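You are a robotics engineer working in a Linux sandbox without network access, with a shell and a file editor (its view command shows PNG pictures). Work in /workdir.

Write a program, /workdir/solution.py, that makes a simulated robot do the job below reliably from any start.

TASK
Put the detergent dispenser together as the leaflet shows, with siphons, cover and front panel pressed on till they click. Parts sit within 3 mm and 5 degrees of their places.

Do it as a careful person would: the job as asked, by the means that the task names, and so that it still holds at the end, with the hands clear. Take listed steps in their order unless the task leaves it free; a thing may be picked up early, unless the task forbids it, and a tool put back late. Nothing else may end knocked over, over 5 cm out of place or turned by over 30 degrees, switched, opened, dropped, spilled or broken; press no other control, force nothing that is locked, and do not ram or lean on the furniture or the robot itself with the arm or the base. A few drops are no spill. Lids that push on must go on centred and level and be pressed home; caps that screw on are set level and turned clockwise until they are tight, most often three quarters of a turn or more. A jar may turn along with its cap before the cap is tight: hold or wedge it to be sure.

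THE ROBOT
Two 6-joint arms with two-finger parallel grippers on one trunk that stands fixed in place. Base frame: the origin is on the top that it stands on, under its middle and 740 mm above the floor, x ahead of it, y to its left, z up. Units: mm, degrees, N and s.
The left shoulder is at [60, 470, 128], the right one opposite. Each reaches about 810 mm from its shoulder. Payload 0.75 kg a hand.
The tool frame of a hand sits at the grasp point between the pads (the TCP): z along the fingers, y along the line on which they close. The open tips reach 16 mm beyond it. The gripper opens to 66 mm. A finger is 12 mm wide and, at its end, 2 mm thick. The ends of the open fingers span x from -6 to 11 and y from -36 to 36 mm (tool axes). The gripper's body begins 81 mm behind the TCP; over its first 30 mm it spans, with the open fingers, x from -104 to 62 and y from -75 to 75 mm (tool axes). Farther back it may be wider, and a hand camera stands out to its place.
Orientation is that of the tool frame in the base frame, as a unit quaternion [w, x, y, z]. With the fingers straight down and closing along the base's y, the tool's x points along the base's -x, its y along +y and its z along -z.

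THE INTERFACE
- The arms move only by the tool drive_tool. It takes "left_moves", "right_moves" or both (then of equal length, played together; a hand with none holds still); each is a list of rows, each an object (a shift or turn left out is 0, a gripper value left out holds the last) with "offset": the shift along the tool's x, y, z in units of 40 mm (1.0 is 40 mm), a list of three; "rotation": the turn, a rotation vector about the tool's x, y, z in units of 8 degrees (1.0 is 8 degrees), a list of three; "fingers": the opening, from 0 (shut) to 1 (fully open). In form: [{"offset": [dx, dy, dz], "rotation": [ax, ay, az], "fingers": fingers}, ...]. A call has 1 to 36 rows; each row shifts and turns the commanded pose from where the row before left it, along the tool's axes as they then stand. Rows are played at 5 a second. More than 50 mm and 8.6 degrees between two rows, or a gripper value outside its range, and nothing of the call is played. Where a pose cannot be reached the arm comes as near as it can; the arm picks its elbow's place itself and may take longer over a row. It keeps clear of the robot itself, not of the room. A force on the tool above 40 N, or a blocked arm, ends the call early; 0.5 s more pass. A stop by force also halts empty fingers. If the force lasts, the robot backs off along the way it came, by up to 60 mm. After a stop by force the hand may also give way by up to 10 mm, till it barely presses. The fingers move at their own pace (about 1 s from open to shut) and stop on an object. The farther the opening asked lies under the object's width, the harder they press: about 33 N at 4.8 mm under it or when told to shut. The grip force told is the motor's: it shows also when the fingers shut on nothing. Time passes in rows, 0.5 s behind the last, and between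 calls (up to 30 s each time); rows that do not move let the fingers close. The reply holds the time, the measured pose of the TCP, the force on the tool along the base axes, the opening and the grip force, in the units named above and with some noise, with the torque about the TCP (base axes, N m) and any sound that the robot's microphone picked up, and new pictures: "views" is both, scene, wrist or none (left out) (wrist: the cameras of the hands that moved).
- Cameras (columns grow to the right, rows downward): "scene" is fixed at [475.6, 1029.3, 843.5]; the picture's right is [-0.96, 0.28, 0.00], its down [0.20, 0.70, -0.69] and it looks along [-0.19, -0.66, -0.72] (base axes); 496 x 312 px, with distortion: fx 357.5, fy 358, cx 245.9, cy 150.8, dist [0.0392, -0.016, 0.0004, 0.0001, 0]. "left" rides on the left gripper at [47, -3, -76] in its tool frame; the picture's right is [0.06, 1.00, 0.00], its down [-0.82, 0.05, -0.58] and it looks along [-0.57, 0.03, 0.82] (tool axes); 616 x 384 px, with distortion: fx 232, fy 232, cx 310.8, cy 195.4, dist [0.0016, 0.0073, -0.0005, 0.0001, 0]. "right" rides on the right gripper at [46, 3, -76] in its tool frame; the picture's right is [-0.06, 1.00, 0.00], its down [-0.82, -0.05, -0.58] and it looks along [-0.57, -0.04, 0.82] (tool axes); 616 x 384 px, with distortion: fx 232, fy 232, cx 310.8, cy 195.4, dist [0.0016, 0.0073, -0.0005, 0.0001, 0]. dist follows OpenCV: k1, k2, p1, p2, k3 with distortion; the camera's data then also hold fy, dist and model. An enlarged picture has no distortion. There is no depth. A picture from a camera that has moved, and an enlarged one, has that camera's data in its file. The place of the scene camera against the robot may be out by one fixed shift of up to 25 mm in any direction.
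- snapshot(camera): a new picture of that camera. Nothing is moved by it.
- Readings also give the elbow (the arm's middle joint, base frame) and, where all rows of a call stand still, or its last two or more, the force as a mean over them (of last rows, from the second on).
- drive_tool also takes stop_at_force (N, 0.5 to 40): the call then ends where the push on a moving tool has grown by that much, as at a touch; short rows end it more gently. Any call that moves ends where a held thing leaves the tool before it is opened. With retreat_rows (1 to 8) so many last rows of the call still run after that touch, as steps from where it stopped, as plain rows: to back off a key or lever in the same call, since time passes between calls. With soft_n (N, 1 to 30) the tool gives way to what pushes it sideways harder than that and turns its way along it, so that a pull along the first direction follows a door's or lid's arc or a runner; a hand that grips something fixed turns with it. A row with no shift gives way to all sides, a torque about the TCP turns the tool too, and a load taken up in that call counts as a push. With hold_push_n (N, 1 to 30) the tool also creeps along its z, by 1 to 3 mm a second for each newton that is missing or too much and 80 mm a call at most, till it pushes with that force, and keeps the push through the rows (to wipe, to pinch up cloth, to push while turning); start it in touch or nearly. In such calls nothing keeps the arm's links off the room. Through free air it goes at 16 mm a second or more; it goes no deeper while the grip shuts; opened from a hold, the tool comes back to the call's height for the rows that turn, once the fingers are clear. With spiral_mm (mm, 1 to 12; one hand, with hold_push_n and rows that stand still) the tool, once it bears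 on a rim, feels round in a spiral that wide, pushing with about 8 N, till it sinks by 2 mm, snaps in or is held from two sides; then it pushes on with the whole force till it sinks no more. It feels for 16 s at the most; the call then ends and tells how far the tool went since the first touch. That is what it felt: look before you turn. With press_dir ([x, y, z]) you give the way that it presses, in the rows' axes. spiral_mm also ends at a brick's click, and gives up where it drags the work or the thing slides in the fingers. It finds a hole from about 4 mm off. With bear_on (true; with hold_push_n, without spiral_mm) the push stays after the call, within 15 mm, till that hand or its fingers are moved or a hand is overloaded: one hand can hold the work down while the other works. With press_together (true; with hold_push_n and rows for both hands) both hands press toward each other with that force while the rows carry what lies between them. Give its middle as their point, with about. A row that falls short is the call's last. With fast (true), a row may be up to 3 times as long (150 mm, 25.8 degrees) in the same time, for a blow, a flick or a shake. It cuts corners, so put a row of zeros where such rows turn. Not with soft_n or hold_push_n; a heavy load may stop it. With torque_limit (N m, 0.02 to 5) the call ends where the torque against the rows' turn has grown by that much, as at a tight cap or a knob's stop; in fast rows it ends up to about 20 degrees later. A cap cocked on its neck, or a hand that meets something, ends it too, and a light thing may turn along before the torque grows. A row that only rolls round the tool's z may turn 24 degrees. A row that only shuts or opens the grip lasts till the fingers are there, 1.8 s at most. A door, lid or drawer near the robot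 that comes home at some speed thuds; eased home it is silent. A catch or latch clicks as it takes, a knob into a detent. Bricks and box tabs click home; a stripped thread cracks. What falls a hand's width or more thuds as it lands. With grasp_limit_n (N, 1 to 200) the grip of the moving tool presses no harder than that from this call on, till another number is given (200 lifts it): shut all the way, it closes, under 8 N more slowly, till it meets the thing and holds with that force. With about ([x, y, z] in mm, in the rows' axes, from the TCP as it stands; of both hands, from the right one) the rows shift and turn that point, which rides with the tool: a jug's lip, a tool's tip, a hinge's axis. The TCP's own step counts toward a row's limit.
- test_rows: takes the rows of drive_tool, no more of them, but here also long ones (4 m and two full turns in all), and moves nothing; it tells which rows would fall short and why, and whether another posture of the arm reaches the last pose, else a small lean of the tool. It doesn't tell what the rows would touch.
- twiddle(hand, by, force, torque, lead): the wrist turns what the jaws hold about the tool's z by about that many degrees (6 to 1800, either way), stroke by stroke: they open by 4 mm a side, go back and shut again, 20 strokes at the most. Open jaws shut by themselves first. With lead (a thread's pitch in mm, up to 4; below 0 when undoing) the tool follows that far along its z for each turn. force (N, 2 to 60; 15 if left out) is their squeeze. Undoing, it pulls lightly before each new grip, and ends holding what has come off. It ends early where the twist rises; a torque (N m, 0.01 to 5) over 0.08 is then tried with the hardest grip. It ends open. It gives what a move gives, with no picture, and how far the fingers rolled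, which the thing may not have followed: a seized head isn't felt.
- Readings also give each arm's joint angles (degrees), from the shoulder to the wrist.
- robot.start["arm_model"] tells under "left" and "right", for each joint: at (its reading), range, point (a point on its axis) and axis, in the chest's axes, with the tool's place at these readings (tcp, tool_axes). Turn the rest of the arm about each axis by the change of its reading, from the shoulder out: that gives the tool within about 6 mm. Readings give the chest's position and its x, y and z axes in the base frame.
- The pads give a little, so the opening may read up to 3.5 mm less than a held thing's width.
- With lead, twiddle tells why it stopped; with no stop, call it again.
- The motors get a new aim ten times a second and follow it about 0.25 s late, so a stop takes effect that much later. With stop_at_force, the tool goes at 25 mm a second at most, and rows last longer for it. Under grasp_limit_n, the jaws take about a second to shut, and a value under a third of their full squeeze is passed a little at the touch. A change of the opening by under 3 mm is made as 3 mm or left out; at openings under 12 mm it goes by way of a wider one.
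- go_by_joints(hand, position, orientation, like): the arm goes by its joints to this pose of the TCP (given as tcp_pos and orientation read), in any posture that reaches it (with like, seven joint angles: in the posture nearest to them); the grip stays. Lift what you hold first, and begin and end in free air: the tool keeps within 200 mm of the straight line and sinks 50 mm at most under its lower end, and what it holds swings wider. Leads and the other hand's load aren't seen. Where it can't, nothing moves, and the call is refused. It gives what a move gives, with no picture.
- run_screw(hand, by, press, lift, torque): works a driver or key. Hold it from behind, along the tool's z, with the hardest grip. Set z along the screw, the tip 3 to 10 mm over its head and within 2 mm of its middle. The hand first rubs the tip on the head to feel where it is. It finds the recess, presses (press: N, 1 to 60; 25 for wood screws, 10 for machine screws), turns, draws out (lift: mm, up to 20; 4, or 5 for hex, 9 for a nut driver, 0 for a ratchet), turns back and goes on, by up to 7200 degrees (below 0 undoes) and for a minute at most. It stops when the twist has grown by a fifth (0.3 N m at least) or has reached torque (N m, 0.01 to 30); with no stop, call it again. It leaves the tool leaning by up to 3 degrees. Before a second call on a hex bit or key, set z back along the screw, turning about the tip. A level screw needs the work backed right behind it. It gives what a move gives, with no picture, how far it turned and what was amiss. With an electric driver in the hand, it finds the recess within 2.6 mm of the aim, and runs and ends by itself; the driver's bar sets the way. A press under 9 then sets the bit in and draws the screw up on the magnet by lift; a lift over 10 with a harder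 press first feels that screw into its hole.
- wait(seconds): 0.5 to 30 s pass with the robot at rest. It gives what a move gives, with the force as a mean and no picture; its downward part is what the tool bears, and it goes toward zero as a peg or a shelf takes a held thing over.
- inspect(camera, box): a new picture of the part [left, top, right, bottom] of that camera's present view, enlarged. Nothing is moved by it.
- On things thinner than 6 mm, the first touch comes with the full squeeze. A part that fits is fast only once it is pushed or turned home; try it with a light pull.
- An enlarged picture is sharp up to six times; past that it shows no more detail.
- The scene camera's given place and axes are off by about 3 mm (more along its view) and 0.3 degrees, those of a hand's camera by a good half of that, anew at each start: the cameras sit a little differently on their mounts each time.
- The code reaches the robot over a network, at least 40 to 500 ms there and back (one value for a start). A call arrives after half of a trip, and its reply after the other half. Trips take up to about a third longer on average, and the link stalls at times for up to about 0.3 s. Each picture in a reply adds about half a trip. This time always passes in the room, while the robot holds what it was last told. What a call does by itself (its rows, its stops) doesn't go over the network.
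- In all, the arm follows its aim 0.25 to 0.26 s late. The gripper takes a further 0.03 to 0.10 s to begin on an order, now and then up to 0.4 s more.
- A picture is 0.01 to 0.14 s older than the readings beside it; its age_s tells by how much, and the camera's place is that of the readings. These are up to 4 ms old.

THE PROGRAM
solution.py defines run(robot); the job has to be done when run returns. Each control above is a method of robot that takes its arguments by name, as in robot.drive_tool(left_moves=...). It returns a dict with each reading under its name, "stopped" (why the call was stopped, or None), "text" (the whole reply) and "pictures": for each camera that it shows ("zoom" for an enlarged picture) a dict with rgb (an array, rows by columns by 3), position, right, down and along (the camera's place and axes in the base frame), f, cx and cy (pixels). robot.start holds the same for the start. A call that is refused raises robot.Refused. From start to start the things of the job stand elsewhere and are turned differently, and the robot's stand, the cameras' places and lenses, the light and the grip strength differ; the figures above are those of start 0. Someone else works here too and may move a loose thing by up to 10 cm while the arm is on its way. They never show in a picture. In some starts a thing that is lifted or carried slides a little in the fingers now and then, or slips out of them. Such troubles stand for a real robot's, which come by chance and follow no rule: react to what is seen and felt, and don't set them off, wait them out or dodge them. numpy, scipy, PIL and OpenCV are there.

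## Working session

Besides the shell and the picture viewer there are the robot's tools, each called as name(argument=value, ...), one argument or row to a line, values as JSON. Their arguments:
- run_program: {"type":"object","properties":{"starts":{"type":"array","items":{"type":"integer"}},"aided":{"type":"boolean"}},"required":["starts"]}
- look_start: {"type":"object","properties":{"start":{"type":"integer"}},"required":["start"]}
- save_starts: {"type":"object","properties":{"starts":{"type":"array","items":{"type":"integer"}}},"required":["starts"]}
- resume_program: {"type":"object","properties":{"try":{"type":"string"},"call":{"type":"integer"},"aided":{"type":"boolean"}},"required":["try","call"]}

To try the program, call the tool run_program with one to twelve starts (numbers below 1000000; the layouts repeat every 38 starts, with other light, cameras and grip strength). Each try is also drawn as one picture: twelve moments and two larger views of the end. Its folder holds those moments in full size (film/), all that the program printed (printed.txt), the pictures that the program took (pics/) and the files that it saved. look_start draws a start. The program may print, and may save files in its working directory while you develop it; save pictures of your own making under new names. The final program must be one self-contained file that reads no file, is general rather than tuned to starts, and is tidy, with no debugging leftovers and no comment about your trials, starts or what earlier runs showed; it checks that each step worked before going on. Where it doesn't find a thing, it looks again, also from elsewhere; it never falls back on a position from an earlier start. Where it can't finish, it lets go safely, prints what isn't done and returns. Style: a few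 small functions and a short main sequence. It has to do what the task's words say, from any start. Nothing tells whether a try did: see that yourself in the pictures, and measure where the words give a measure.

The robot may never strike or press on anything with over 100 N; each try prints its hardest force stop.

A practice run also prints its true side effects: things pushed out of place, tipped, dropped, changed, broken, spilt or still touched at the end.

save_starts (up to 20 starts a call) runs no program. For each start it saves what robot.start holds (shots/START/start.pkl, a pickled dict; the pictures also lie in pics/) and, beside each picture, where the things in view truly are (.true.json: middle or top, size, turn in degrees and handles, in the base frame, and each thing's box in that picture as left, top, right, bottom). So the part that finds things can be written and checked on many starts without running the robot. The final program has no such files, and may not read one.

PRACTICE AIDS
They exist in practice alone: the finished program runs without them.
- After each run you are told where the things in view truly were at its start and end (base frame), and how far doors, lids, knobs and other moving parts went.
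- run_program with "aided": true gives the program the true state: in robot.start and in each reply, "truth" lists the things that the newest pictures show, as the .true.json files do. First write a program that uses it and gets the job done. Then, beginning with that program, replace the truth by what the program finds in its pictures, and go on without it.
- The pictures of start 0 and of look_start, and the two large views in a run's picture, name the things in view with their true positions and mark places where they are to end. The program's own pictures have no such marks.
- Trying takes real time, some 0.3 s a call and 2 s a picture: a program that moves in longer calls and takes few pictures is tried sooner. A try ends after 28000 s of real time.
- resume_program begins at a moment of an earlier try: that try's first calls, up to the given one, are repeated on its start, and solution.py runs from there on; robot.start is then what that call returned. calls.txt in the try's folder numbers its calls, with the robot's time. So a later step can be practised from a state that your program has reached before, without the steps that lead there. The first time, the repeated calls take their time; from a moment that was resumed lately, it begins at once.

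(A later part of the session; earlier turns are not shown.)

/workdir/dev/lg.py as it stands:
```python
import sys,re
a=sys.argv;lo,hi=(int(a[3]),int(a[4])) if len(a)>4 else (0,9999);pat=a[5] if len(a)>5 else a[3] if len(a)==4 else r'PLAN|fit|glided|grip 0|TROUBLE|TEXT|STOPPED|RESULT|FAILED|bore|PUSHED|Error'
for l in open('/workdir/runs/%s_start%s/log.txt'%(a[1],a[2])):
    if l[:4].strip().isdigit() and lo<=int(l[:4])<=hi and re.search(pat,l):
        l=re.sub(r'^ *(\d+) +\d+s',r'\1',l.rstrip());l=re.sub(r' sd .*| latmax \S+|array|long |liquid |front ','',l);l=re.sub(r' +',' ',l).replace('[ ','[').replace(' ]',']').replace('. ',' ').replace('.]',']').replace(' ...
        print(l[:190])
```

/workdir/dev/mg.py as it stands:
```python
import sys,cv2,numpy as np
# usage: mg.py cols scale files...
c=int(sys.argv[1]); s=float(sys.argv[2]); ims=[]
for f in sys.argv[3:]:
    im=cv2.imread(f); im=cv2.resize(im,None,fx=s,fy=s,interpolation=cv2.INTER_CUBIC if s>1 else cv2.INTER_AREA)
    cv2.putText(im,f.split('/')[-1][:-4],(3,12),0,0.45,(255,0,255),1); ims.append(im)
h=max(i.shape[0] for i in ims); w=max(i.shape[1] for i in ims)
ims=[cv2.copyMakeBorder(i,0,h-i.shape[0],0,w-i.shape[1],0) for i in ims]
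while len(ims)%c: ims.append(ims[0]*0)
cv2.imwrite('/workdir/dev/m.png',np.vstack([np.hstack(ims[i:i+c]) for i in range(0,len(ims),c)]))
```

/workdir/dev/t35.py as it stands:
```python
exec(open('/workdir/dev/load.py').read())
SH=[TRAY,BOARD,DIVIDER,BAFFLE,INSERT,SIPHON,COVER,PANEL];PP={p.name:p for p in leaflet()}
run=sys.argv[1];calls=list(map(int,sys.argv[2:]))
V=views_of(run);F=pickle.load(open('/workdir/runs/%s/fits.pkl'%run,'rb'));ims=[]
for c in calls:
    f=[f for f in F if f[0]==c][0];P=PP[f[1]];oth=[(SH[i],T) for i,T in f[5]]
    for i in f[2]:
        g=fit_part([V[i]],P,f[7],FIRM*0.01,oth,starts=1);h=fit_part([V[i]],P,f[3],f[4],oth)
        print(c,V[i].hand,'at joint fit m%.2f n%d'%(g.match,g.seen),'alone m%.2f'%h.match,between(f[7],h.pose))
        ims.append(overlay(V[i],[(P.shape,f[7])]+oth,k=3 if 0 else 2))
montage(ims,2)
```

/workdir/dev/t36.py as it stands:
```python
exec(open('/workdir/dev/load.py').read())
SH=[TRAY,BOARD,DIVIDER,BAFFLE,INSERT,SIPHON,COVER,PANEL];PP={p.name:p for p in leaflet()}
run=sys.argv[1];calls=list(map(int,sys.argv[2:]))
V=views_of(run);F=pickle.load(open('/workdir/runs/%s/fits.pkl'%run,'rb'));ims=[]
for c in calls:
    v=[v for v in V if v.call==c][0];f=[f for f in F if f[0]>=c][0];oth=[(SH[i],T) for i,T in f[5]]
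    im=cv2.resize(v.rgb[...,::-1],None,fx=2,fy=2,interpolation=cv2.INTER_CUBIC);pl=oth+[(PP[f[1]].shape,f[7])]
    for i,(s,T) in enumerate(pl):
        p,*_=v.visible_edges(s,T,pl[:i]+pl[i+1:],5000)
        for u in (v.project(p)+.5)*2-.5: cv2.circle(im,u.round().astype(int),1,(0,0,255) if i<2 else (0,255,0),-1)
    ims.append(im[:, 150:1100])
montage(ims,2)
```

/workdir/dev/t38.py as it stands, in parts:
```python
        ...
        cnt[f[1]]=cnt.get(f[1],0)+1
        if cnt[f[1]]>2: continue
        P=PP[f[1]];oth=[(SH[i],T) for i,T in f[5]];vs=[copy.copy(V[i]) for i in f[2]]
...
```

```bash
cd /workdir && grep -E "^ 723 .*FOUND" runs/026_start234/log.txt | cut -c1-150; python3 dev/lg.py 026 260 280 720 'PLAN|fit|glided|grip 0|TROUBLE|TEXT|STOPPED|RESULT|FAILED|PUSHED' | cut -c1-170 | grep -v "softener siphon\|fit cover" | head -90
```

```text
 723 1287s FOUND softener insert [183.7 -54.5  51.5] [ -15.     0.6 -179.5] mid [183.6 -54.3  31.5] truth None
 723 1287s FOUND bleach siphon [ 210.5 -115.9   11.5] [84.4  0.6 -0.1] mid [ 210.5 -115.8   29. ] truth None
 723 1287s FOUND softener siphon [ 150.2 -115.6   11.5] [30.2  0.1 -0.4] mid [ 150.1 -115.5   29. ] truth None
 723 1287s FOUND cover [295.9  -5.3  12.3] [180.   -0.2  -0. ] mid [296.   -5.3  24.8] truth None
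 723 1287s FOUND front panel [-298.2   -4.7   11.1] [-89.8  -0.5  -0.3] mid [-299.4   -4.4   47.1] truth None
306 fit bleach siphon m0.68 n92 [182.6 -127.1 19.1] [1.1 -0.2 87.5] step [0.5 1.5 -0.2 3 0.1 1.1] err 
312 fit bleach siphon m0.79 n92 [181.4 -126.8 19.7] [0.8 -0.2 89.1] step [-1.2 0.3 0.6 1.6 0 -0.3] err 
312 PLAN bleach siphon grip 13 [181.8 -158.7 29.7] [-89.1 44.1 -179.8] to [74 -132.1 11.4] [-135 0 0] False q [-102 -8 157 82 36 -132] [-88 -5 150 58 53 47]
315 fit bleach siphon m0.75 n92 [178.3 -126.5 19.5] [0.1 -0.2 88.8] step [-3.2 0.3 -0.1 -0.3 0 -0.6] err 
326 glided left 1.4 off [2.8 0.9 2.8 0.6 -0.2 -1] w28.0 13.6:3 9.9:5 5.9:5 3.1:10 1.7:10 1.4:14 1.4:-2
327 grip 0 -> 14.3
332 fit bleach siphon m0.78 n34 [78 -134 48.8] [-134.5 -0.3 -0.5] step [0.8 0.6 3.8 0.6 0.6 -0.1] err 
337 glided left 12.2 off [0 -0.6 12.2 0.2 0.3 0.3] w14.1 17.7:4 13.6:4 12.0:13 12.2:-4
342 fit bleach siphon m0.72 n92 [73.2 -132.9 11.6] [-134.7 -0.6 0.5] step [-0.6 -0.2 -4.1 -0.9 -0.3 0] err 
342 PLAN bleach siphon grip 41 [73.2 -132.4 49.6] [-74.7 -0.7 179.8] to [46.6 45.8 19.4] [-150 0 0] True q [-52 -7 135 -2 52 -23] [-46 21 95 -2 63 -1]
346 fit bleach siphon m0.73 n92 [72.7 -132.7 11.5] [-134.7 -0.3 1] step [-0.5 0.2 0 -0.2 -0.5 0] err 
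353 glided left -0.8 off [-0.3 0.4 -0.8 -0.3 0 0.2] w28.0 15.0:4 6.6:4 -0.8:4
354 grip 0 -> 14.8
360 fit bleach siphon m0.57 n78 [45.8 44.5 57.1] [-150 -0.3 -1] step [-1.4 -0.2 1.3 0.9 0.8 0] err 
366 fit bleach siphon m0.61 n77 [46.8 45.3 53.4] [-149.9 0.1 0.1] step [-1.4 0 0.1 0.1 0.7 -0] err 
378 glided left 5.7 off [0 1.3 5.7 0.4 -0.1 0.1] w14.8 16.1:4 12.1:3 8.4:3 5.5:5 5.4:11 5.3:13 5.7:2
388 TEXT heard: snap
389 glided left 8.5 off [0.2 1.2 8.5 0.4 0.1 -0.1] w14.8 9.2:15 9.2:13 9.2:15 9.1:17 9.0:17 8.1:17 8.5:2
396 fit bleach siphon m0.61 n149 [46.8 46.5 19.9] [-150.1 0.3 0.6] step [0.1 -0.7 0 -0.7 -0.6 -0] err 
396 fit bleach siphon m0.61 n149 [46.8 46.5 19.9] [-150 0.3 0.6] step [0.2 0.7 0.5 -0.4 -0.5 -0] err 
396 RESULT bleach siphon True [0.01 0.82 0.49 -0.38 -0.53 -0] True None
422 glided left 2.1 off [0 -0.2 2.1 -0.2 0.1 0.1] w27.9 12.7:3 11.2:4 8.1:3 4.8:4 1.9:7 1.9:12 2.1:0
424 grip 0 -> 14.6
434 glided left 10.2 off [0.5 1 10.2 0.4 0 0.2] w14.6 17.5:4 13.1:3 10.2:7 10.1:18 10.2:-0
452 glided left -0.1 off [0.2 0.6 -0.1 -0.1 -0.1 -0.1] w28.0 21.9:4 17.9:4 14.0:4 9.9:4 6.5:4 1.7:4 -0.1:4
453 grip 0 -> 13.9
464 glided left 7.8 off [-0.2 0.4 7.8 0.7 0.4 0.2] w13.9 16.8:4 12.5:4 8.2:4 7.7:15 7.8:-2
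482 glided left -0.6 off [-0.6 -0.4 -0.6 -0.4 0.1 0.1] w27.9 14.4:4 5.8:4 -0.6:4
483 grip 0 -> 14.7
507 glided left 5.3 off [-0.1 1.4 5.3 0.4 0.3 0.3] w14.7 13.8:4 10.8:4 6.5:3 5.3:8 5.0:11 4.9:14 5.3:3
514 TEXT heard: snap
515 glided left 8.0 off [0.2 1.3 8 0.5 -0.1 0] w14.7 9.1:9 8.9:13 8.8:15 8.7:18 8.6:20 7.7:21 8.0:5
522 PLAN cover grip 0 [295.6 -5.3 39.6] [-179.9 0.5 -180] to [46 0 58.3] [180 0 0] True q [-78 28 88 -2 64 57] [-46 11 103 -2 65 -90]
530 glided left -0.3 off [-0.5 1 -0.2 0 0.3 -0.2] w25.8 13.4:4 3.4:2 -0.3:3
531 grip 0 -> 10.9
553 glided left 6.3 off [-0.2 1.2 6.3 0.5 -0.1 -0.1] w10.9 15.2:3 10.5:3 6.6:3 6.3:8 6.2:10 6.0:12 6.3:1
561 TEXT heard: snap
562 glided left 9.1 off [0.2 1 9.1 0.3 0 0.1] w10.9 9.9:10 9.9:14 9.8:13 9.8:14 9.7:17 8.9:19 9.1:-2
567 RESULT cover True [-0.4 0.01 0.78 -0.01 -0.09 0] True None
567 PLAN panel grip 1 [-305.2 -5 77.8] [-90 -0.3 179.5] to [0 -115.4 11.4] [0 0 0] True q [-3 35 68 -2 77 42] [-36 -9 131 -2 57 -81]
571 fit panel m0.60 n292 [-300 -7.2 15.3] [-89.9 -2.8 -1.1] step [-2 -1.9 1.6 -2.5 0.5 0] err 
571 fit panel m0.46 n276 [-312.2 -8.3 14.3] [90 0.4 -1.6] step [1.3 -3 0.5 -0.1 -2.2 0] err 
579 glided left 1.3 off [0.1 -0.5 1.3 0 -0.1 0] w25.9 12.8:4 2.7:4 1.3:2
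580 grip 0 -> 15.3
585 fit panel m0.52 n583 [-4.2 -118.1 57.3] [0 4.6 0.8] step [-3.5 0 -4.9 0.8 3.9 -0] err 
593 fit panel m0.47 n586 [-0.8 -116.8 55.1] [0 0.4 0.5] step [-0.5 0.3 -0.4 0.9 0.3 -0] err 
608 glided left 10.5 off [0.3 0.8 10.5 0.3 -0.1 0.1] w15.3 19.7:3 18.1:3 16.1:3 11.7:4 10.1:12 9.9:15 10.5:2
611 fit panel m0.44 n581 [1.6 -115.9 62.9] [-0.8 -1.3 0.2] step [0 0.1 -0.2 1 -1.6 -0.1] err 
614 fit panel m0.50 n676 [0.2 -112.8 55.5] [-0.3 -0.3 2.1] step [0.6 3.2 1.2 3.4 -0.7 -0.1] err 
624 glided left 31.0 off [0 1.5 31 0.5 0 0.1] w15.3 43.8:3 40.4:1 36.3:2 33.5:3 31.1:10 31.0:12 31.0:-1
627 fit panel m0.43 n571 [0.6 -118.6 61.6] [0.2 0.1 -2.4] step [0.1 0.7 0.1 1.4 -0.1 0] err 
630 fit panel m0.41 n588 [-0.8 -116.8 53.8] [0.1 1.1 -0.3] step [-0.8 -0.1 -1.5 0.8 1.2 -0] err 
650 glided left 11.5 off [0.4 1.3 11.5 0.6 0 -0.2] w15.3 24.0:4 20.7:3 16.4:3 12.7:3 11.5:10 11.2:14 11.5:3
653 fit panel m0.41 n588 [-0.4 -115.2 62.8] [-0.1 0 0.3] step [0.1 -0.3 0.7 0.7 -0.3 -0] err 
658 fit panel m0.46 n597 [-0.2 -112.8 55.2] [-0.2 -0.6 2.3] step [0.6 3.3 1.4 3.5 -0.8 0.1] err 
673 glided left 31.9 off [-0.2 0.2 31.9 0.2 0.1 0.2] w15.3 44.9:3 40.8:2 36.2:2 32.7:4 31.8:11 31.7:17 31.9:1
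676 fit panel m0.42 n580 [1.2 -116.9 60.5] [0 -1.2 -2.3] step [1.2 1.3 0.7 1.7 -1.2 0] err 
679 fit panel m0.42 n592 [-1.1 -117.5 53.3] [-0.2 1.5 -1.4] step [-0.9 -0.6 -1.8 0.3 1.4 -0.2] err 
687 glided left 29.1 off [0 1.1 29.1 0.1 0 0.1] w15.3 44.0:2 41.2:3 36.5:3 31.7:3 29.4:4 29.0:15 29.1:1
690 fit panel m0.43 n578 [-0.8 -112 64.2] [0.1 -0.5 2.2] step [0.3 1.4 1.3 1.9 -0.6 -0.1] err 
694 fit panel m0.46 n575 [-0.1 -112.8 54.8] [0 -0.4 1.3] step [0.4 2.9 0.9 3.1 -0.5 -0.1] err 
705 glided left 31.7 off [-0.6 1.5 31.7 0.4 0 -0] w15.3 45.3:3 41.1:3 37.3:3 32.6:4 31.6:13 31.7:0
708 fit panel m0.43 n581 [0.9 -118.5 62] [0.2 -0.6 -2.3] step [0.8 0.2 -0.2 0.9 -0.5 -0.2] err 
711 fit panel m0.43 n589 [-0.5 -116.3 53.8] [0 1 -0.9] step [-0.7 -0.6 -1.3 0.3 1 -0.3] err 
716 glided left 42.3 off [-1 1.1 42.3 0.3 0 0.1] w15.3 43.3:4 43.2:10 42.4:13 42.3:4
716 TROUBLE the panel does not go in
```

```bash
cd /workdir && python3 dev/lg.py 026 260 581 800 'locate l|fit fr|glided|TROUBLE|RESULT' | cut -c1-130 | head -70; python3 dev/t36.py 026_start260 591 612; cp dev/m.png dev/a.png;  R=runs/026_start260; python3 dev/mg.py 2 1.5 $R/v0593_fit_1.jpg $R/v0614_fit_1.jpg;  python3 -c "
import cv2,numpy as np
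a,b=cv2.imread('dev/a.png'),cv2.imread('dev/m.png');w=min(a.shape[1],b.shape[1])
cv2.imwrite('dev/m.png',np.vstack([a[:,:w],b[:,:w]]))"
```

```text
584 locate l m0.71 n197 [1 -1.7 0.6 0.1 0 0.1]
585 fit panel m0.52 n583 [-4.2 -118.1 57.3] [0 4.6 0.8] step [-3.5 0 -4.9 0.8 3.9 -0] err 
592 locate l m0.62 n250 [-0.1 -1.6 0.4 0.5 0.2 0]
593 fit panel m0.47 n586 [-0.8 -116.8 55.1] [0 0.4 0.5] step [-0.5 0.3 -0.4 0.9 0.3 -0] err 
608 glided left 10.5 off [0.3 0.8 10.5 0.3 -0.1 0.1] w15.3 19.7:3 18.1:3 16.1:3 11.7:4 10.1:12 9.9:15 10.5:2
610 locate l m0.54 n283 [1.9 0 2 0.1 0.7 -0.1]
611 fit panel m0.44 n581 [1.6 -115.9 62.9] [-0.8 -1.3 0.2] step [0 0.1 -0.2 1 -1.6 -0.1] err 
613 locate l m0.60 n280 [1.2 -0.1 0 0 0.5 -0.2]
614 fit panel m0.50 n676 [0.2 -112.8 55.5] [-0.3 -0.3 2.1] step [0.6 3.2 1.2 3.4 -0.7 -0.1] err 
624 glided left 31.0 off [0 1.5 31 0.5 0 0.1] w15.3 43.8:3 40.4:1 36.3:2 33.5:3 31.1:10 31.0:12 31.0:-1
626 locate l m0.57 n263 [0.7 1.3 -0.6 -0.4 0.1 -0.1]
627 fit panel m0.43 n571 [0.6 -118.6 61.6] [0.2 0.1 -2.4] step [0.1 0.7 0.1 1.4 -0.1 0] err 
629 locate l m0.59 n253 [-0.4 -0.9 0 0 -0.1 0.2]
630 fit panel m0.41 n588 [-0.8 -116.8 53.8] [0.1 1.1 -0.3] step [-0.8 -0.1 -1.5 0.8 1.2 -0] err 
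650 glided left 11.5 off [0.4 1.3 11.5 0.6 0 -0.2] w15.3 24.0:4 20.7:3 16.4:3 12.7:3 11.5:10 11.2:14 11.5:3
652 locate l m0.61 n277 [0.7 -0.6 0.9 0.5 0.1 -0]
653 fit panel m0.41 n588 [-0.4 -115.2 62.8] [-0.1 0 0.3] step [0.1 -0.3 0.7 0.7 -0.3 -0] err 
657 locate l m0.57 n252 [-0.1 0.6 -0.5 -0.3 0 -0]
658 fit panel m0.46 n597 [-0.2 -112.8 55.2] [-0.2 -0.6 2.3] step [0.6 3.3 1.4 3.5 -0.8 0.1] err 
673 glided left 31.9 off [-0.2 0.2 31.9 0.2 0.1 0.2] w15.3 44.9:3 40.8:2 36.2:2 32.7:4 31.8:11 31.7:17 31.9:1
675 locate l m0.60 n269 [-0.1 1.1 -0.4 -0.3 0 0]
676 fit panel m0.42 n580 [1.2 -116.9 60.5] [0 -1.2 -2.3] step [1.2 1.3 0.7 1.7 -1.2 0] err 
678 locate l m0.60 n248 [-0.1 -0.8 -0.3 0 0 -0]
679 fit panel m0.42 n592 [-1.1 -117.5 53.3] [-0.2 1.5 -1.4] step [-0.9 -0.6 -1.8 0.3 1.4 -0.2] err 
687 glided left 29.1 off [0 1.1 29.1 0.1 0 0.1] w15.3 44.0:2 41.2:3 36.5:3 31.7:3 29.4:4 29.0:15 29.1:1
689 locate l m0.59 n239 [0.4 -1.6 1 0.6 0.1 -0]
690 fit panel m0.43 n578 [-0.8 -112 64.2] [0.1 -0.5 2.2] step [0.3 1.4 1.3 1.9 -0.6 -0.1] err 
693 locate l m0.60 n279 [-0.1 0.3 -0.6 0 0 -0]
694 fit panel m0.46 n575 [-0.1 -112.8 54.8] [0 -0.4 1.3] step [0.4 2.9 0.9 3.1 -0.5 -0.1] err 
705 glided left 31.7 off [-0.6 1.5 31.7 0.4 0 -0] w15.3 45.3:3 41.1:3 37.3:3 32.6:4 31.6:13 31.7:0
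707 locate l m0.60 n264 [0.1 0.8 -0.2 -0.3 0 -0]
708 fit panel m0.43 n581 [0.9 -118.5 62] [0.2 -0.6 -2.3] step [0.8 0.2 -0.2 0.9 -0.5 -0.2] err 
710 locate l m0.59 n243 [-0.1 0.3 -0.5 -0.1 0 0]
711 fit panel m0.43 n589 [-0.5 -116.3 53.8] [0 1 -0.9] step [-0.7 -0.6 -1.3 0.3 1 -0.3] err 
716 glided left 42.3 off [-1 1.1 42.3 0.3 0 0.1] w15.3 43.3:4 43.2:10 42.4:13 42.3:4
716 TROUBLE the panel does not go in
722 glided left 14.9 off [2.5 1.6 14.9 0.3 -0.3 -0.1] w15.3 17.5:7 14.9:7 14.7:16 14.9:2
727 locate l m0.62 n620 [-5 8.8 0.2 -1 -1.3 -0.3]
730 locate l m0.58 n482 [-3.1 -1.7 0.1 -0.2 -0.4 -0.1]
734 locate l m0.69 n488 [-2.8 -2.3 1.4 0.3 -0.3 -0.3]
737 locate l m0.68 n478 [-3 2.4 -1.9 -0.4 -0.3 0.2]
740 locate l m0.62 n379 [3.6 1.4 3.1 0.3 0.7 -0.1]
743 locate l m0.58 n564 [1.9 -0.8 -0.1 0 0.4 -0.3]
747 locate l m0.59 n458 [-0.6 -2.3 -1 0.3 -0.3 0.5]
748 fit panel m0.66 n280 [-194 -93.1 14.8] [31.4 2.3 -0.5] step [-1.1 -2.1 2.5 -1.4 1.5 0.3] err 
748 fit panel m0.52 n281 [-189.6 -104.1 13.3] [-148.7 1.5 -2.7] step [-4.7 0.3 0.9 3.3 -0.1 0.2] err 
753 glided left 0.2 off [0.3 0.8 0.1 0.2 -0.1 0] w26.0 14.8:4 7.8:4 0.2:4
757 locate l m0.55 n266 [-0.8 4.3 -2.8 -1.6 -0.2 -0.3]
758 fit panel m0.57 n562 [0.2 -117.8 57.3] [-0.7 -1.9 -3.5] step [1.5 -1.3 -0.3 -1.9 -2.1 -0.1] err 
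761 locate l m0.69 n207 [-0.4 -2.9 2.6 1 0.2 0.2]
762 fit panel m0.54 n583 [-0.7 -115.2 54.7] [0.1 0.4 1.5] step [0.6 -0.2 -2.9 -1.2 -0.2 -0.1] err 
784 glided left 6.3 off [0.4 0.9 6.3 0.4 0.1 0.2] w15.3 16.4:3 12.2:3 9.0:3 6.3:7 5.4:12 5.3:15 6.3:2
790 glided left 8.8 off [0.4 0.8 8.8 0 0 -0] w15.3 10.2:2 9.6:9 9.4:13 9.2:17 8.5:18 8.8:-2
794 locate l m0.58 n379 [2.5 -4.5 2.8 1.5 0.2 -0.2]
795 fit panel m0.53 n659 [1.1 -114.5 11.7] [-0.4 0.1 -0.2] step [0.7 0 -0.5 -0.2 0.1 -0.4] err 
795 fit panel m0.53 n659 [0.9 -114.5 11.7] [-0.4 0.1 -0.2] step [0.9 0.9 0.3 -0.2 0.1 -0.4] err 
795 RESULT panel True [0.98 1.03 0.31 -0.21 0.1 -0.42] True NoneTraceback (most recent call last):
  File "/workdir/dev/t36.py", line 6, in <module>
    v=[v for v in V if v.call==c][0];f=[f for f in F if f[0]>=c][0];oth=[(SH[i],T) for i,T in f[5]]
      ~~~~~~~~~~~~~~~~~~~~~~~~~~~^^^
IndexError: list index out of range
```

View /workdir/dev/m.png

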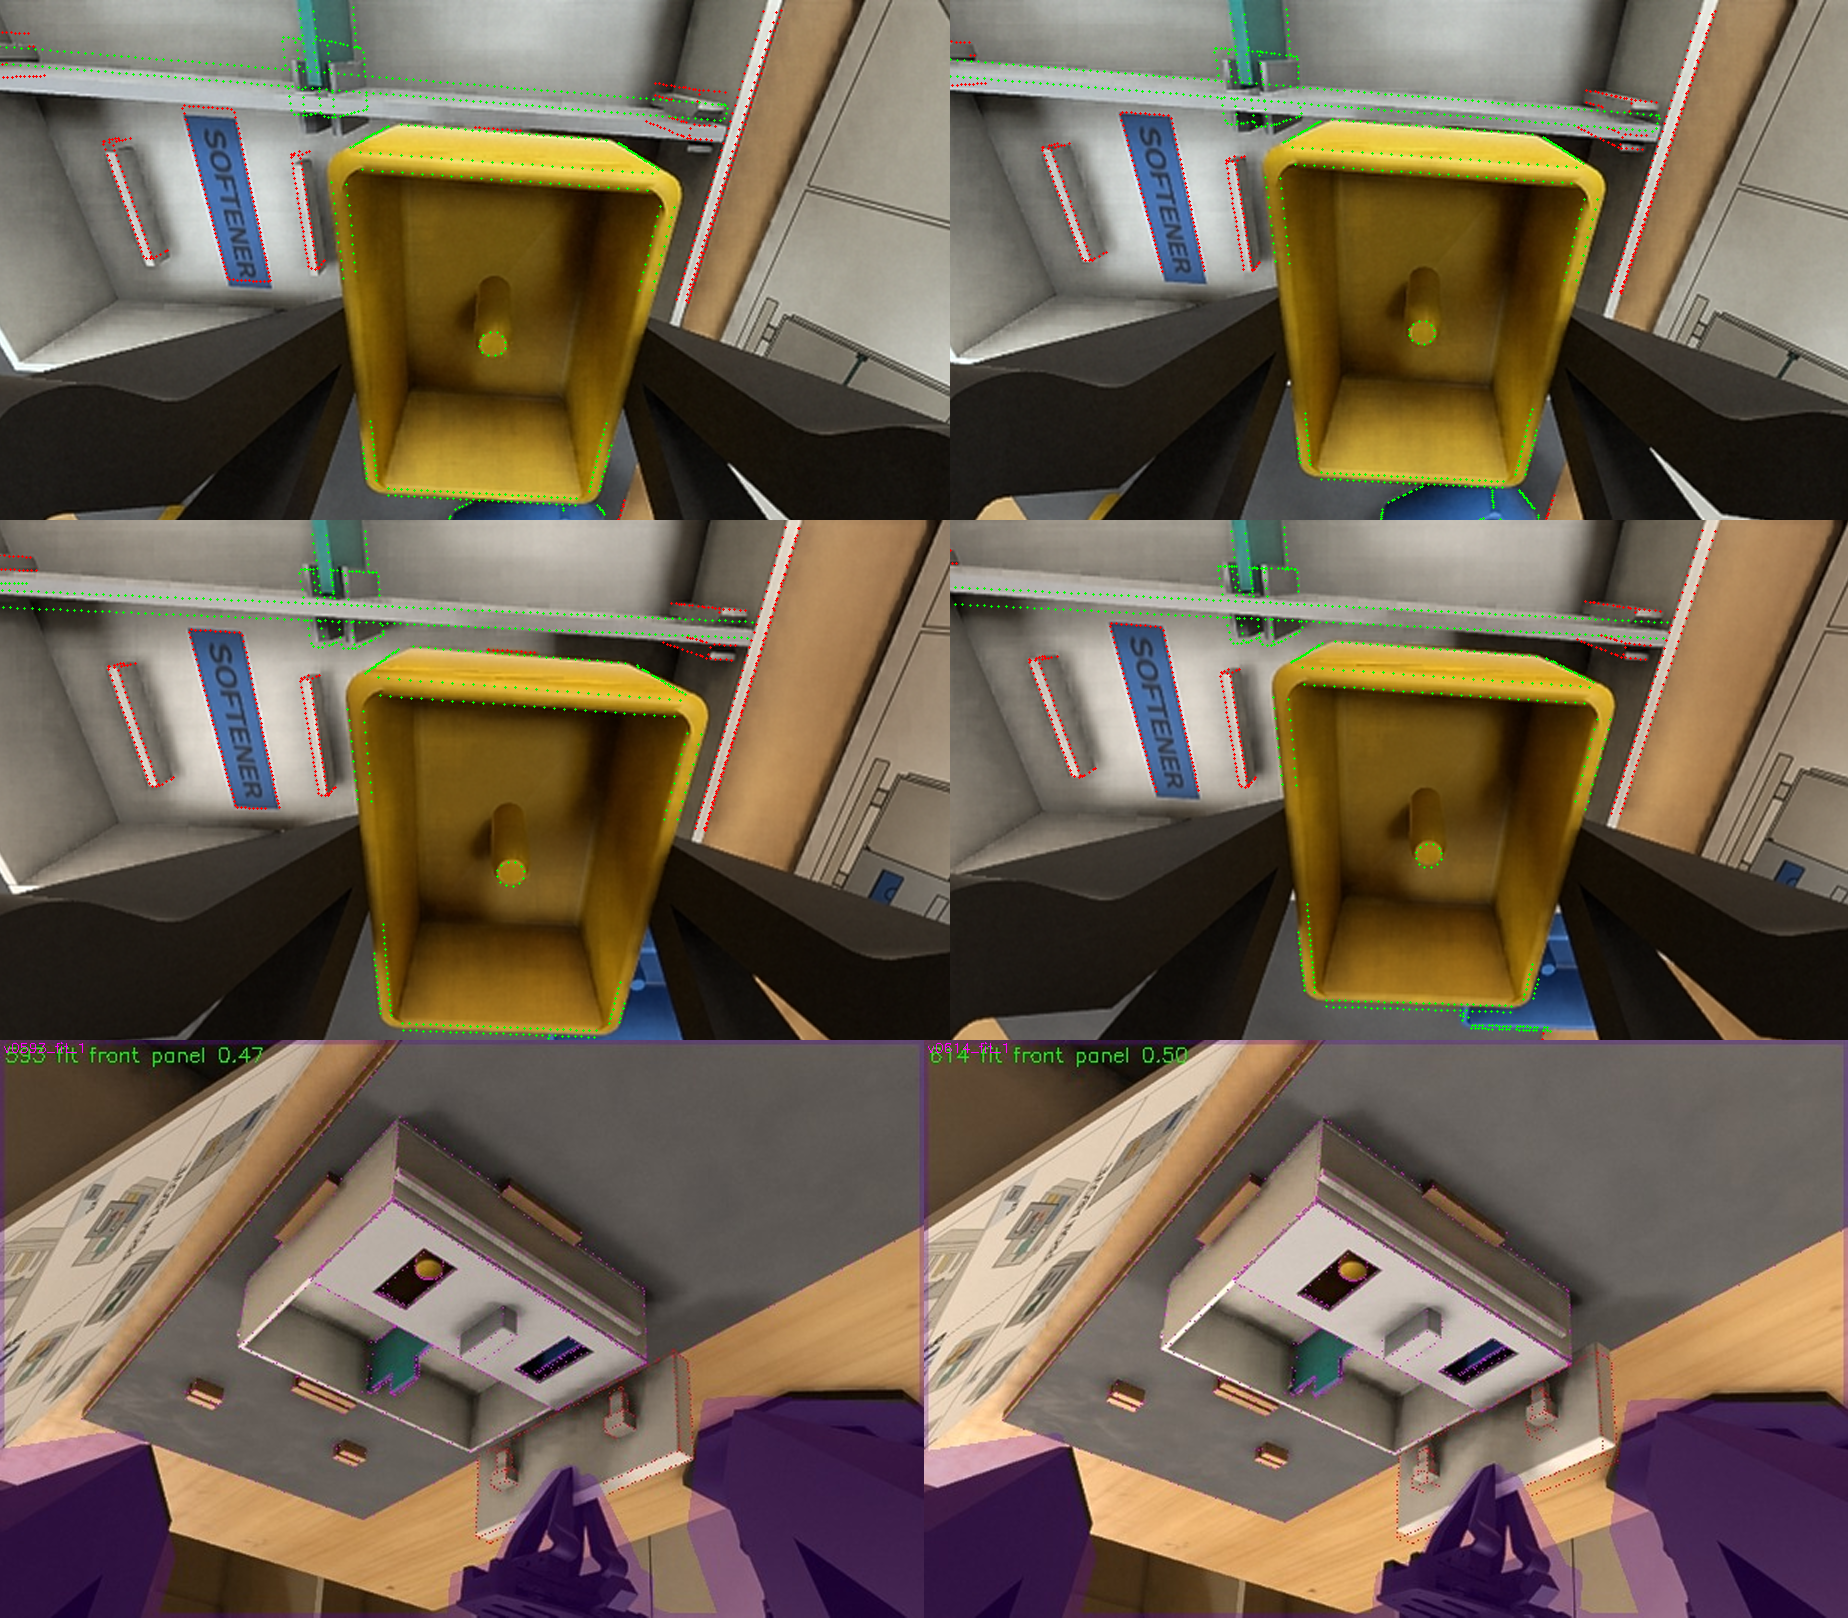

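```bash
cd /workdir && python3 dev/t35.py 026_start260 593 614 658 762; python3 dev/t36.py 026_start260 592 613
```

```text
593 left at joint fit m0.54 n183 alone m0.75 [ 1.55 -1.69  3.52 -1.23 -2.64 -0.19]
593 right at joint fit m0.43 n403 alone m0.51 [ 1.43  0.47 -1.19 -0.4  -1.31 -0.12]
614 left at joint fit m0.68 n186 alone m0.73 [-0.29 -4.27 -1.12 -3.3   0.54 -0.05]
614 right at joint fit m0.27 n411 alone m0.56 [-1.8  -3.17 -9.12 -3.42  1.06  0.29]
658 left at joint fit m0.72 n190 alone m0.74 [-0.27 -4.87 -1.11 -3.95  0.56 -0.07]
658 right at joint fit m0.28 n409 alone m0.56 [-1.67 -3.6  -8.58 -3.81  0.84  0.34]
762 left at joint fit m0.60 n176 alone m0.70 [-1.3  -1.13  1.41 -0.83  0.73  0.05]
762 right at joint fit m0.53 n407 alone m0.53 [-0.11  0.06 -1.01  1.03 -0.27 -0.05]
```

View /workdir/dev/m.png

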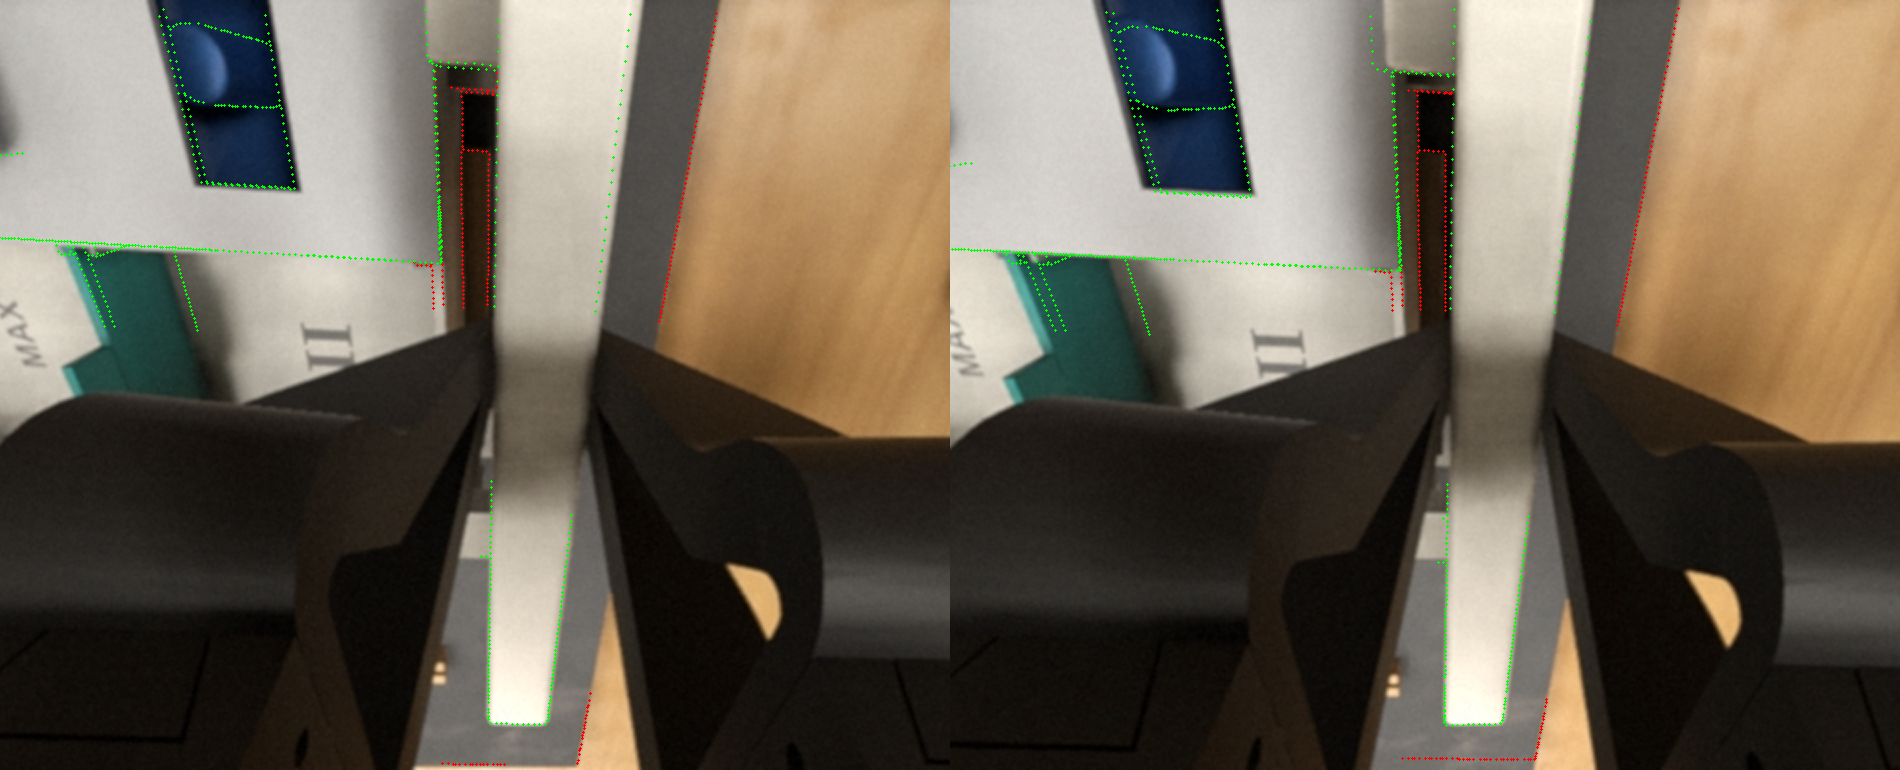

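```bash
cd /workdir && sed -i 's/if cnt\[f\[1\]\]>2: continue/if cnt[f[1]]>int(os.environ.get("N",2)): continue/' dev/t38.py && (N=14 python3 dev/t38.py panel 026_start260; python3 dev/t38.py panel 026 024; python3 dev/t38.py cover 026; python3 dev/t38.py siphon 026) | sed 's/  */ /g'
```

```text
026 260 585 m0.50 d[ 0.5 -0.4 -0.9] 0.52>0.57 | 593 m0.46 d[ 1.3 0. -1. ] 0.47>0.54 | 611 m0.46 d[-1.1 1.1 -6.8] 0.44>0.52 | 614 m0.47 d[-1.7 -2.9 -8.4] 0.50>0.55 | 627 m0.49 d[-1.8 -1.2 -7.5] 0.43>0.54 | 630 m0.47 d[-0.8 -0.7 -5.9] 0.41>0.56 | 653 m0.47 d[-1.3 0.7 -7.4] 0.41>0.54 | 658 m0.46 d[-1.7 -3.7 -8.1] 0.46>0.55 | 676 m0.45 d[-2. -2.2 -8.2] 0.42>0.54 | 679 m0.46 d[-0.8 -0.5 -5.7] 0.42>0.57 | 690 m0.46 d[-1.5 -1.8 -8.1] 0.43>0.55 | 694 m0.46 d[-1.7 -3.8 -8.1] 0.46>0.56 | 708 m0.48 d[-1.5 -1.5 -7.2] 0.43>0.57 | 711 m0.47 d[-0.8 -0.7 -5.6] 0.43>0.58 1.0s
024 200 512 m0.62 d[1.5 0.5 0. ] 0.55>0.59 | 517 m0.60 d[ 0.6 0.1 -0.1] 0.58>0.58 1.0s
024 203 437 m0.57 d[ 0.2 -0.3 -0.4] 0.55>0.59 | 441 m0.58 d[ 0.8 0.1 -0.2] 0.54>0.61 0.9s
024 214 545 m0.53 d[-0.6 -0.6 -0.4] 0.56>0.60 | 549 m0.54 d[-0.2 -0.4 -0.7] 0.47>0.56 1.1s
024 217 812 m0.56 d[0.1 0.7 0.2] 0.53>0.60 | 819 m0.59 d[0.7 0.8 0.5] 0.54>0.57 0.9s
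024 220 527 m0.48 d[-1.4 -0.7 -0.2] 0.56>0.55 | 531 m0.47 d[-0.2 -0.1 -0. ] 0.56>0.52 1.1s
024 226 458 m0.49 d[-0.7 -0.9 -0.6] 0.52>0.61 | 461 m0.51 d[-0.4 -0.6 -0.3] 0.50>0.58 1.1s
026 205 519 m0.49 d[-0.1 -0. 0. ] 0.54>0.55 | 525 m0.50 d[ 0. 1.1 -5.1] 0.41>0.56 1.2s
026 211 431 m0.58 d[ 0.5 -0.1 -0.3] 0.57>0.60 | 435 m0.57 d[ 0.4 -0.2 -0.4] 0.56>0.61 0.9s
026 217 462 m0.55 d[-0.1 0.5 0. ] 0.57>0.58 | 467 m0.57 d[1.1 1. 0.6] 0.54>0.55 0.9s
026 234 0.9s
026 244 437 m0.52 d[-0.1 0.4 0.2] 0.54>0.58 | 442 m0.50 d[-0.7 -0. -0. ] 0.55>0.58 0.9s
026 246 0.9s
026 260 585 m0.50 d[ 0.5 -0.4 -0.9] 0.52>0.57 | 593 m0.46 d[ 1.3 0. -1. ] 0.47>0.54 0.9s
026 263 457 m0.52 d[-0.5 -0.2 0.5] 0.49>0.54 | 460 m0.52 d[0.9 0.4 0.9] 0.47>0.51 0.9s
026 205 416 m0.59 d[ 0. -1.3 -0.8] 0.59>0.57 | 423 m0.57 d[0.8 0.4 0.8] 0.60>0.55 0.7s
026 211 350 m0.60 d[6.6 3.6 4.8] 0.54>0.59 | 355 m0.63 d[4.2 3.1 3.7] 0.55>0.64 0.7s
026 217 394 m0.62 d[ 0.1 -2.2 -0.7] 0.58>0.58 | 400 m0.59 d[ 0.1 -2.2 -0.6] 0.58>0.58 0.6s
026 234 0.6s
026 244 358 m0.66 d[ 0.2 -1.2 -0.3] 0.59>0.60 | 364 m0.69 d[ 0. -1.7 -0.7] 0.62>0.61 0.6s
026 246 0.6s
026 260 535 m0.63 d[ 0. -0.8 -0. ] 0.55>0.53 | 538 m0.55 d[-0. -1.8 -0.6] 0.56>0.58 0.7s
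026 263 407 m0.64 d[-0.1 -0.8 -0.1] 0.56>0.55 | 413 m0.62 d[-0.3 -1.3 -0.6] 0.57>0.52 0.7s
026 205 275 m0.60 d[-0.3 -0.3 -0.3] 0.50>0.49 | 281 m0.58 d[-0.3 -0.4 -0.4] 0.56>0.57 | 368 m0.59 d[-0.2 0.1 0.1] 0.51>0.50 | 375 m0.58 d[-0.2 0.1 0.2] 0.54>0.52 0.8s
026 211 243 m0.57 d[-0.5 0.1 -0.1] 0.58>0.51 | 251 m0.59 d[-0.4 -0.3 -0.3] 0.58>0.55 | 306 m0.61 d[-0.2 -0. 0.1] 0.54>0.54 | 312 m0.61 d[-0.2 -0.1 0.1] 0.59>0.57 0.9s
026 217 272 m0.57 d[ 0.1 -0.3 -0.2] 0.54>0.55 | 281 m0.59 d[ 0.1 -0.3 -0.2] 0.50>0.48 | 342 m0.63 d[ 0.2 -0.1 -0.1] 0.51>0.51 | 351 m0.65 d[ 0.1 -0.1 -0.1] 0.53>0.53 0.9s
026 234 0.9s
026 244 245 m0.57 d[-0.2 -0.4 -0.4] 0.59>0.58 | 252 m0.59 d[-0.3 -0.4 -0.3] 0.61>0.58 | 310 m0.60 d[-0.1 0. 0.1] 0.46>0.45 | 315 m0.61 d[-0.2 -0. 0. ] 0.47>0.46 0.8s
026 246 0.8s
026 260 360 m0.51 d[-0.6 0. -0.1] 0.57>0.52 | 366 m0.52 d[-0.3 -0.2 -0.2] 0.61>0.59 | 488 m0.53 d[-0.2 0. 0.1] 0.50>0.50 | 494 m0.52 d[-0.3 0.1 0.1] 0.53>0.55 0.9s
026 263 267 m0.58 d[-0.3 -0.1 -0.2] 0.50>0.48 | 275 m0.59 d[-0.3 -0.1 -0.1] 0.56>0.52 | 360 m0.55 d[-0.1 -0.5 1.9] 0.43>0.43 | 365 m0.55 d[-0.1 -0.1 0. ] 0.47>0.46 0.9s
```

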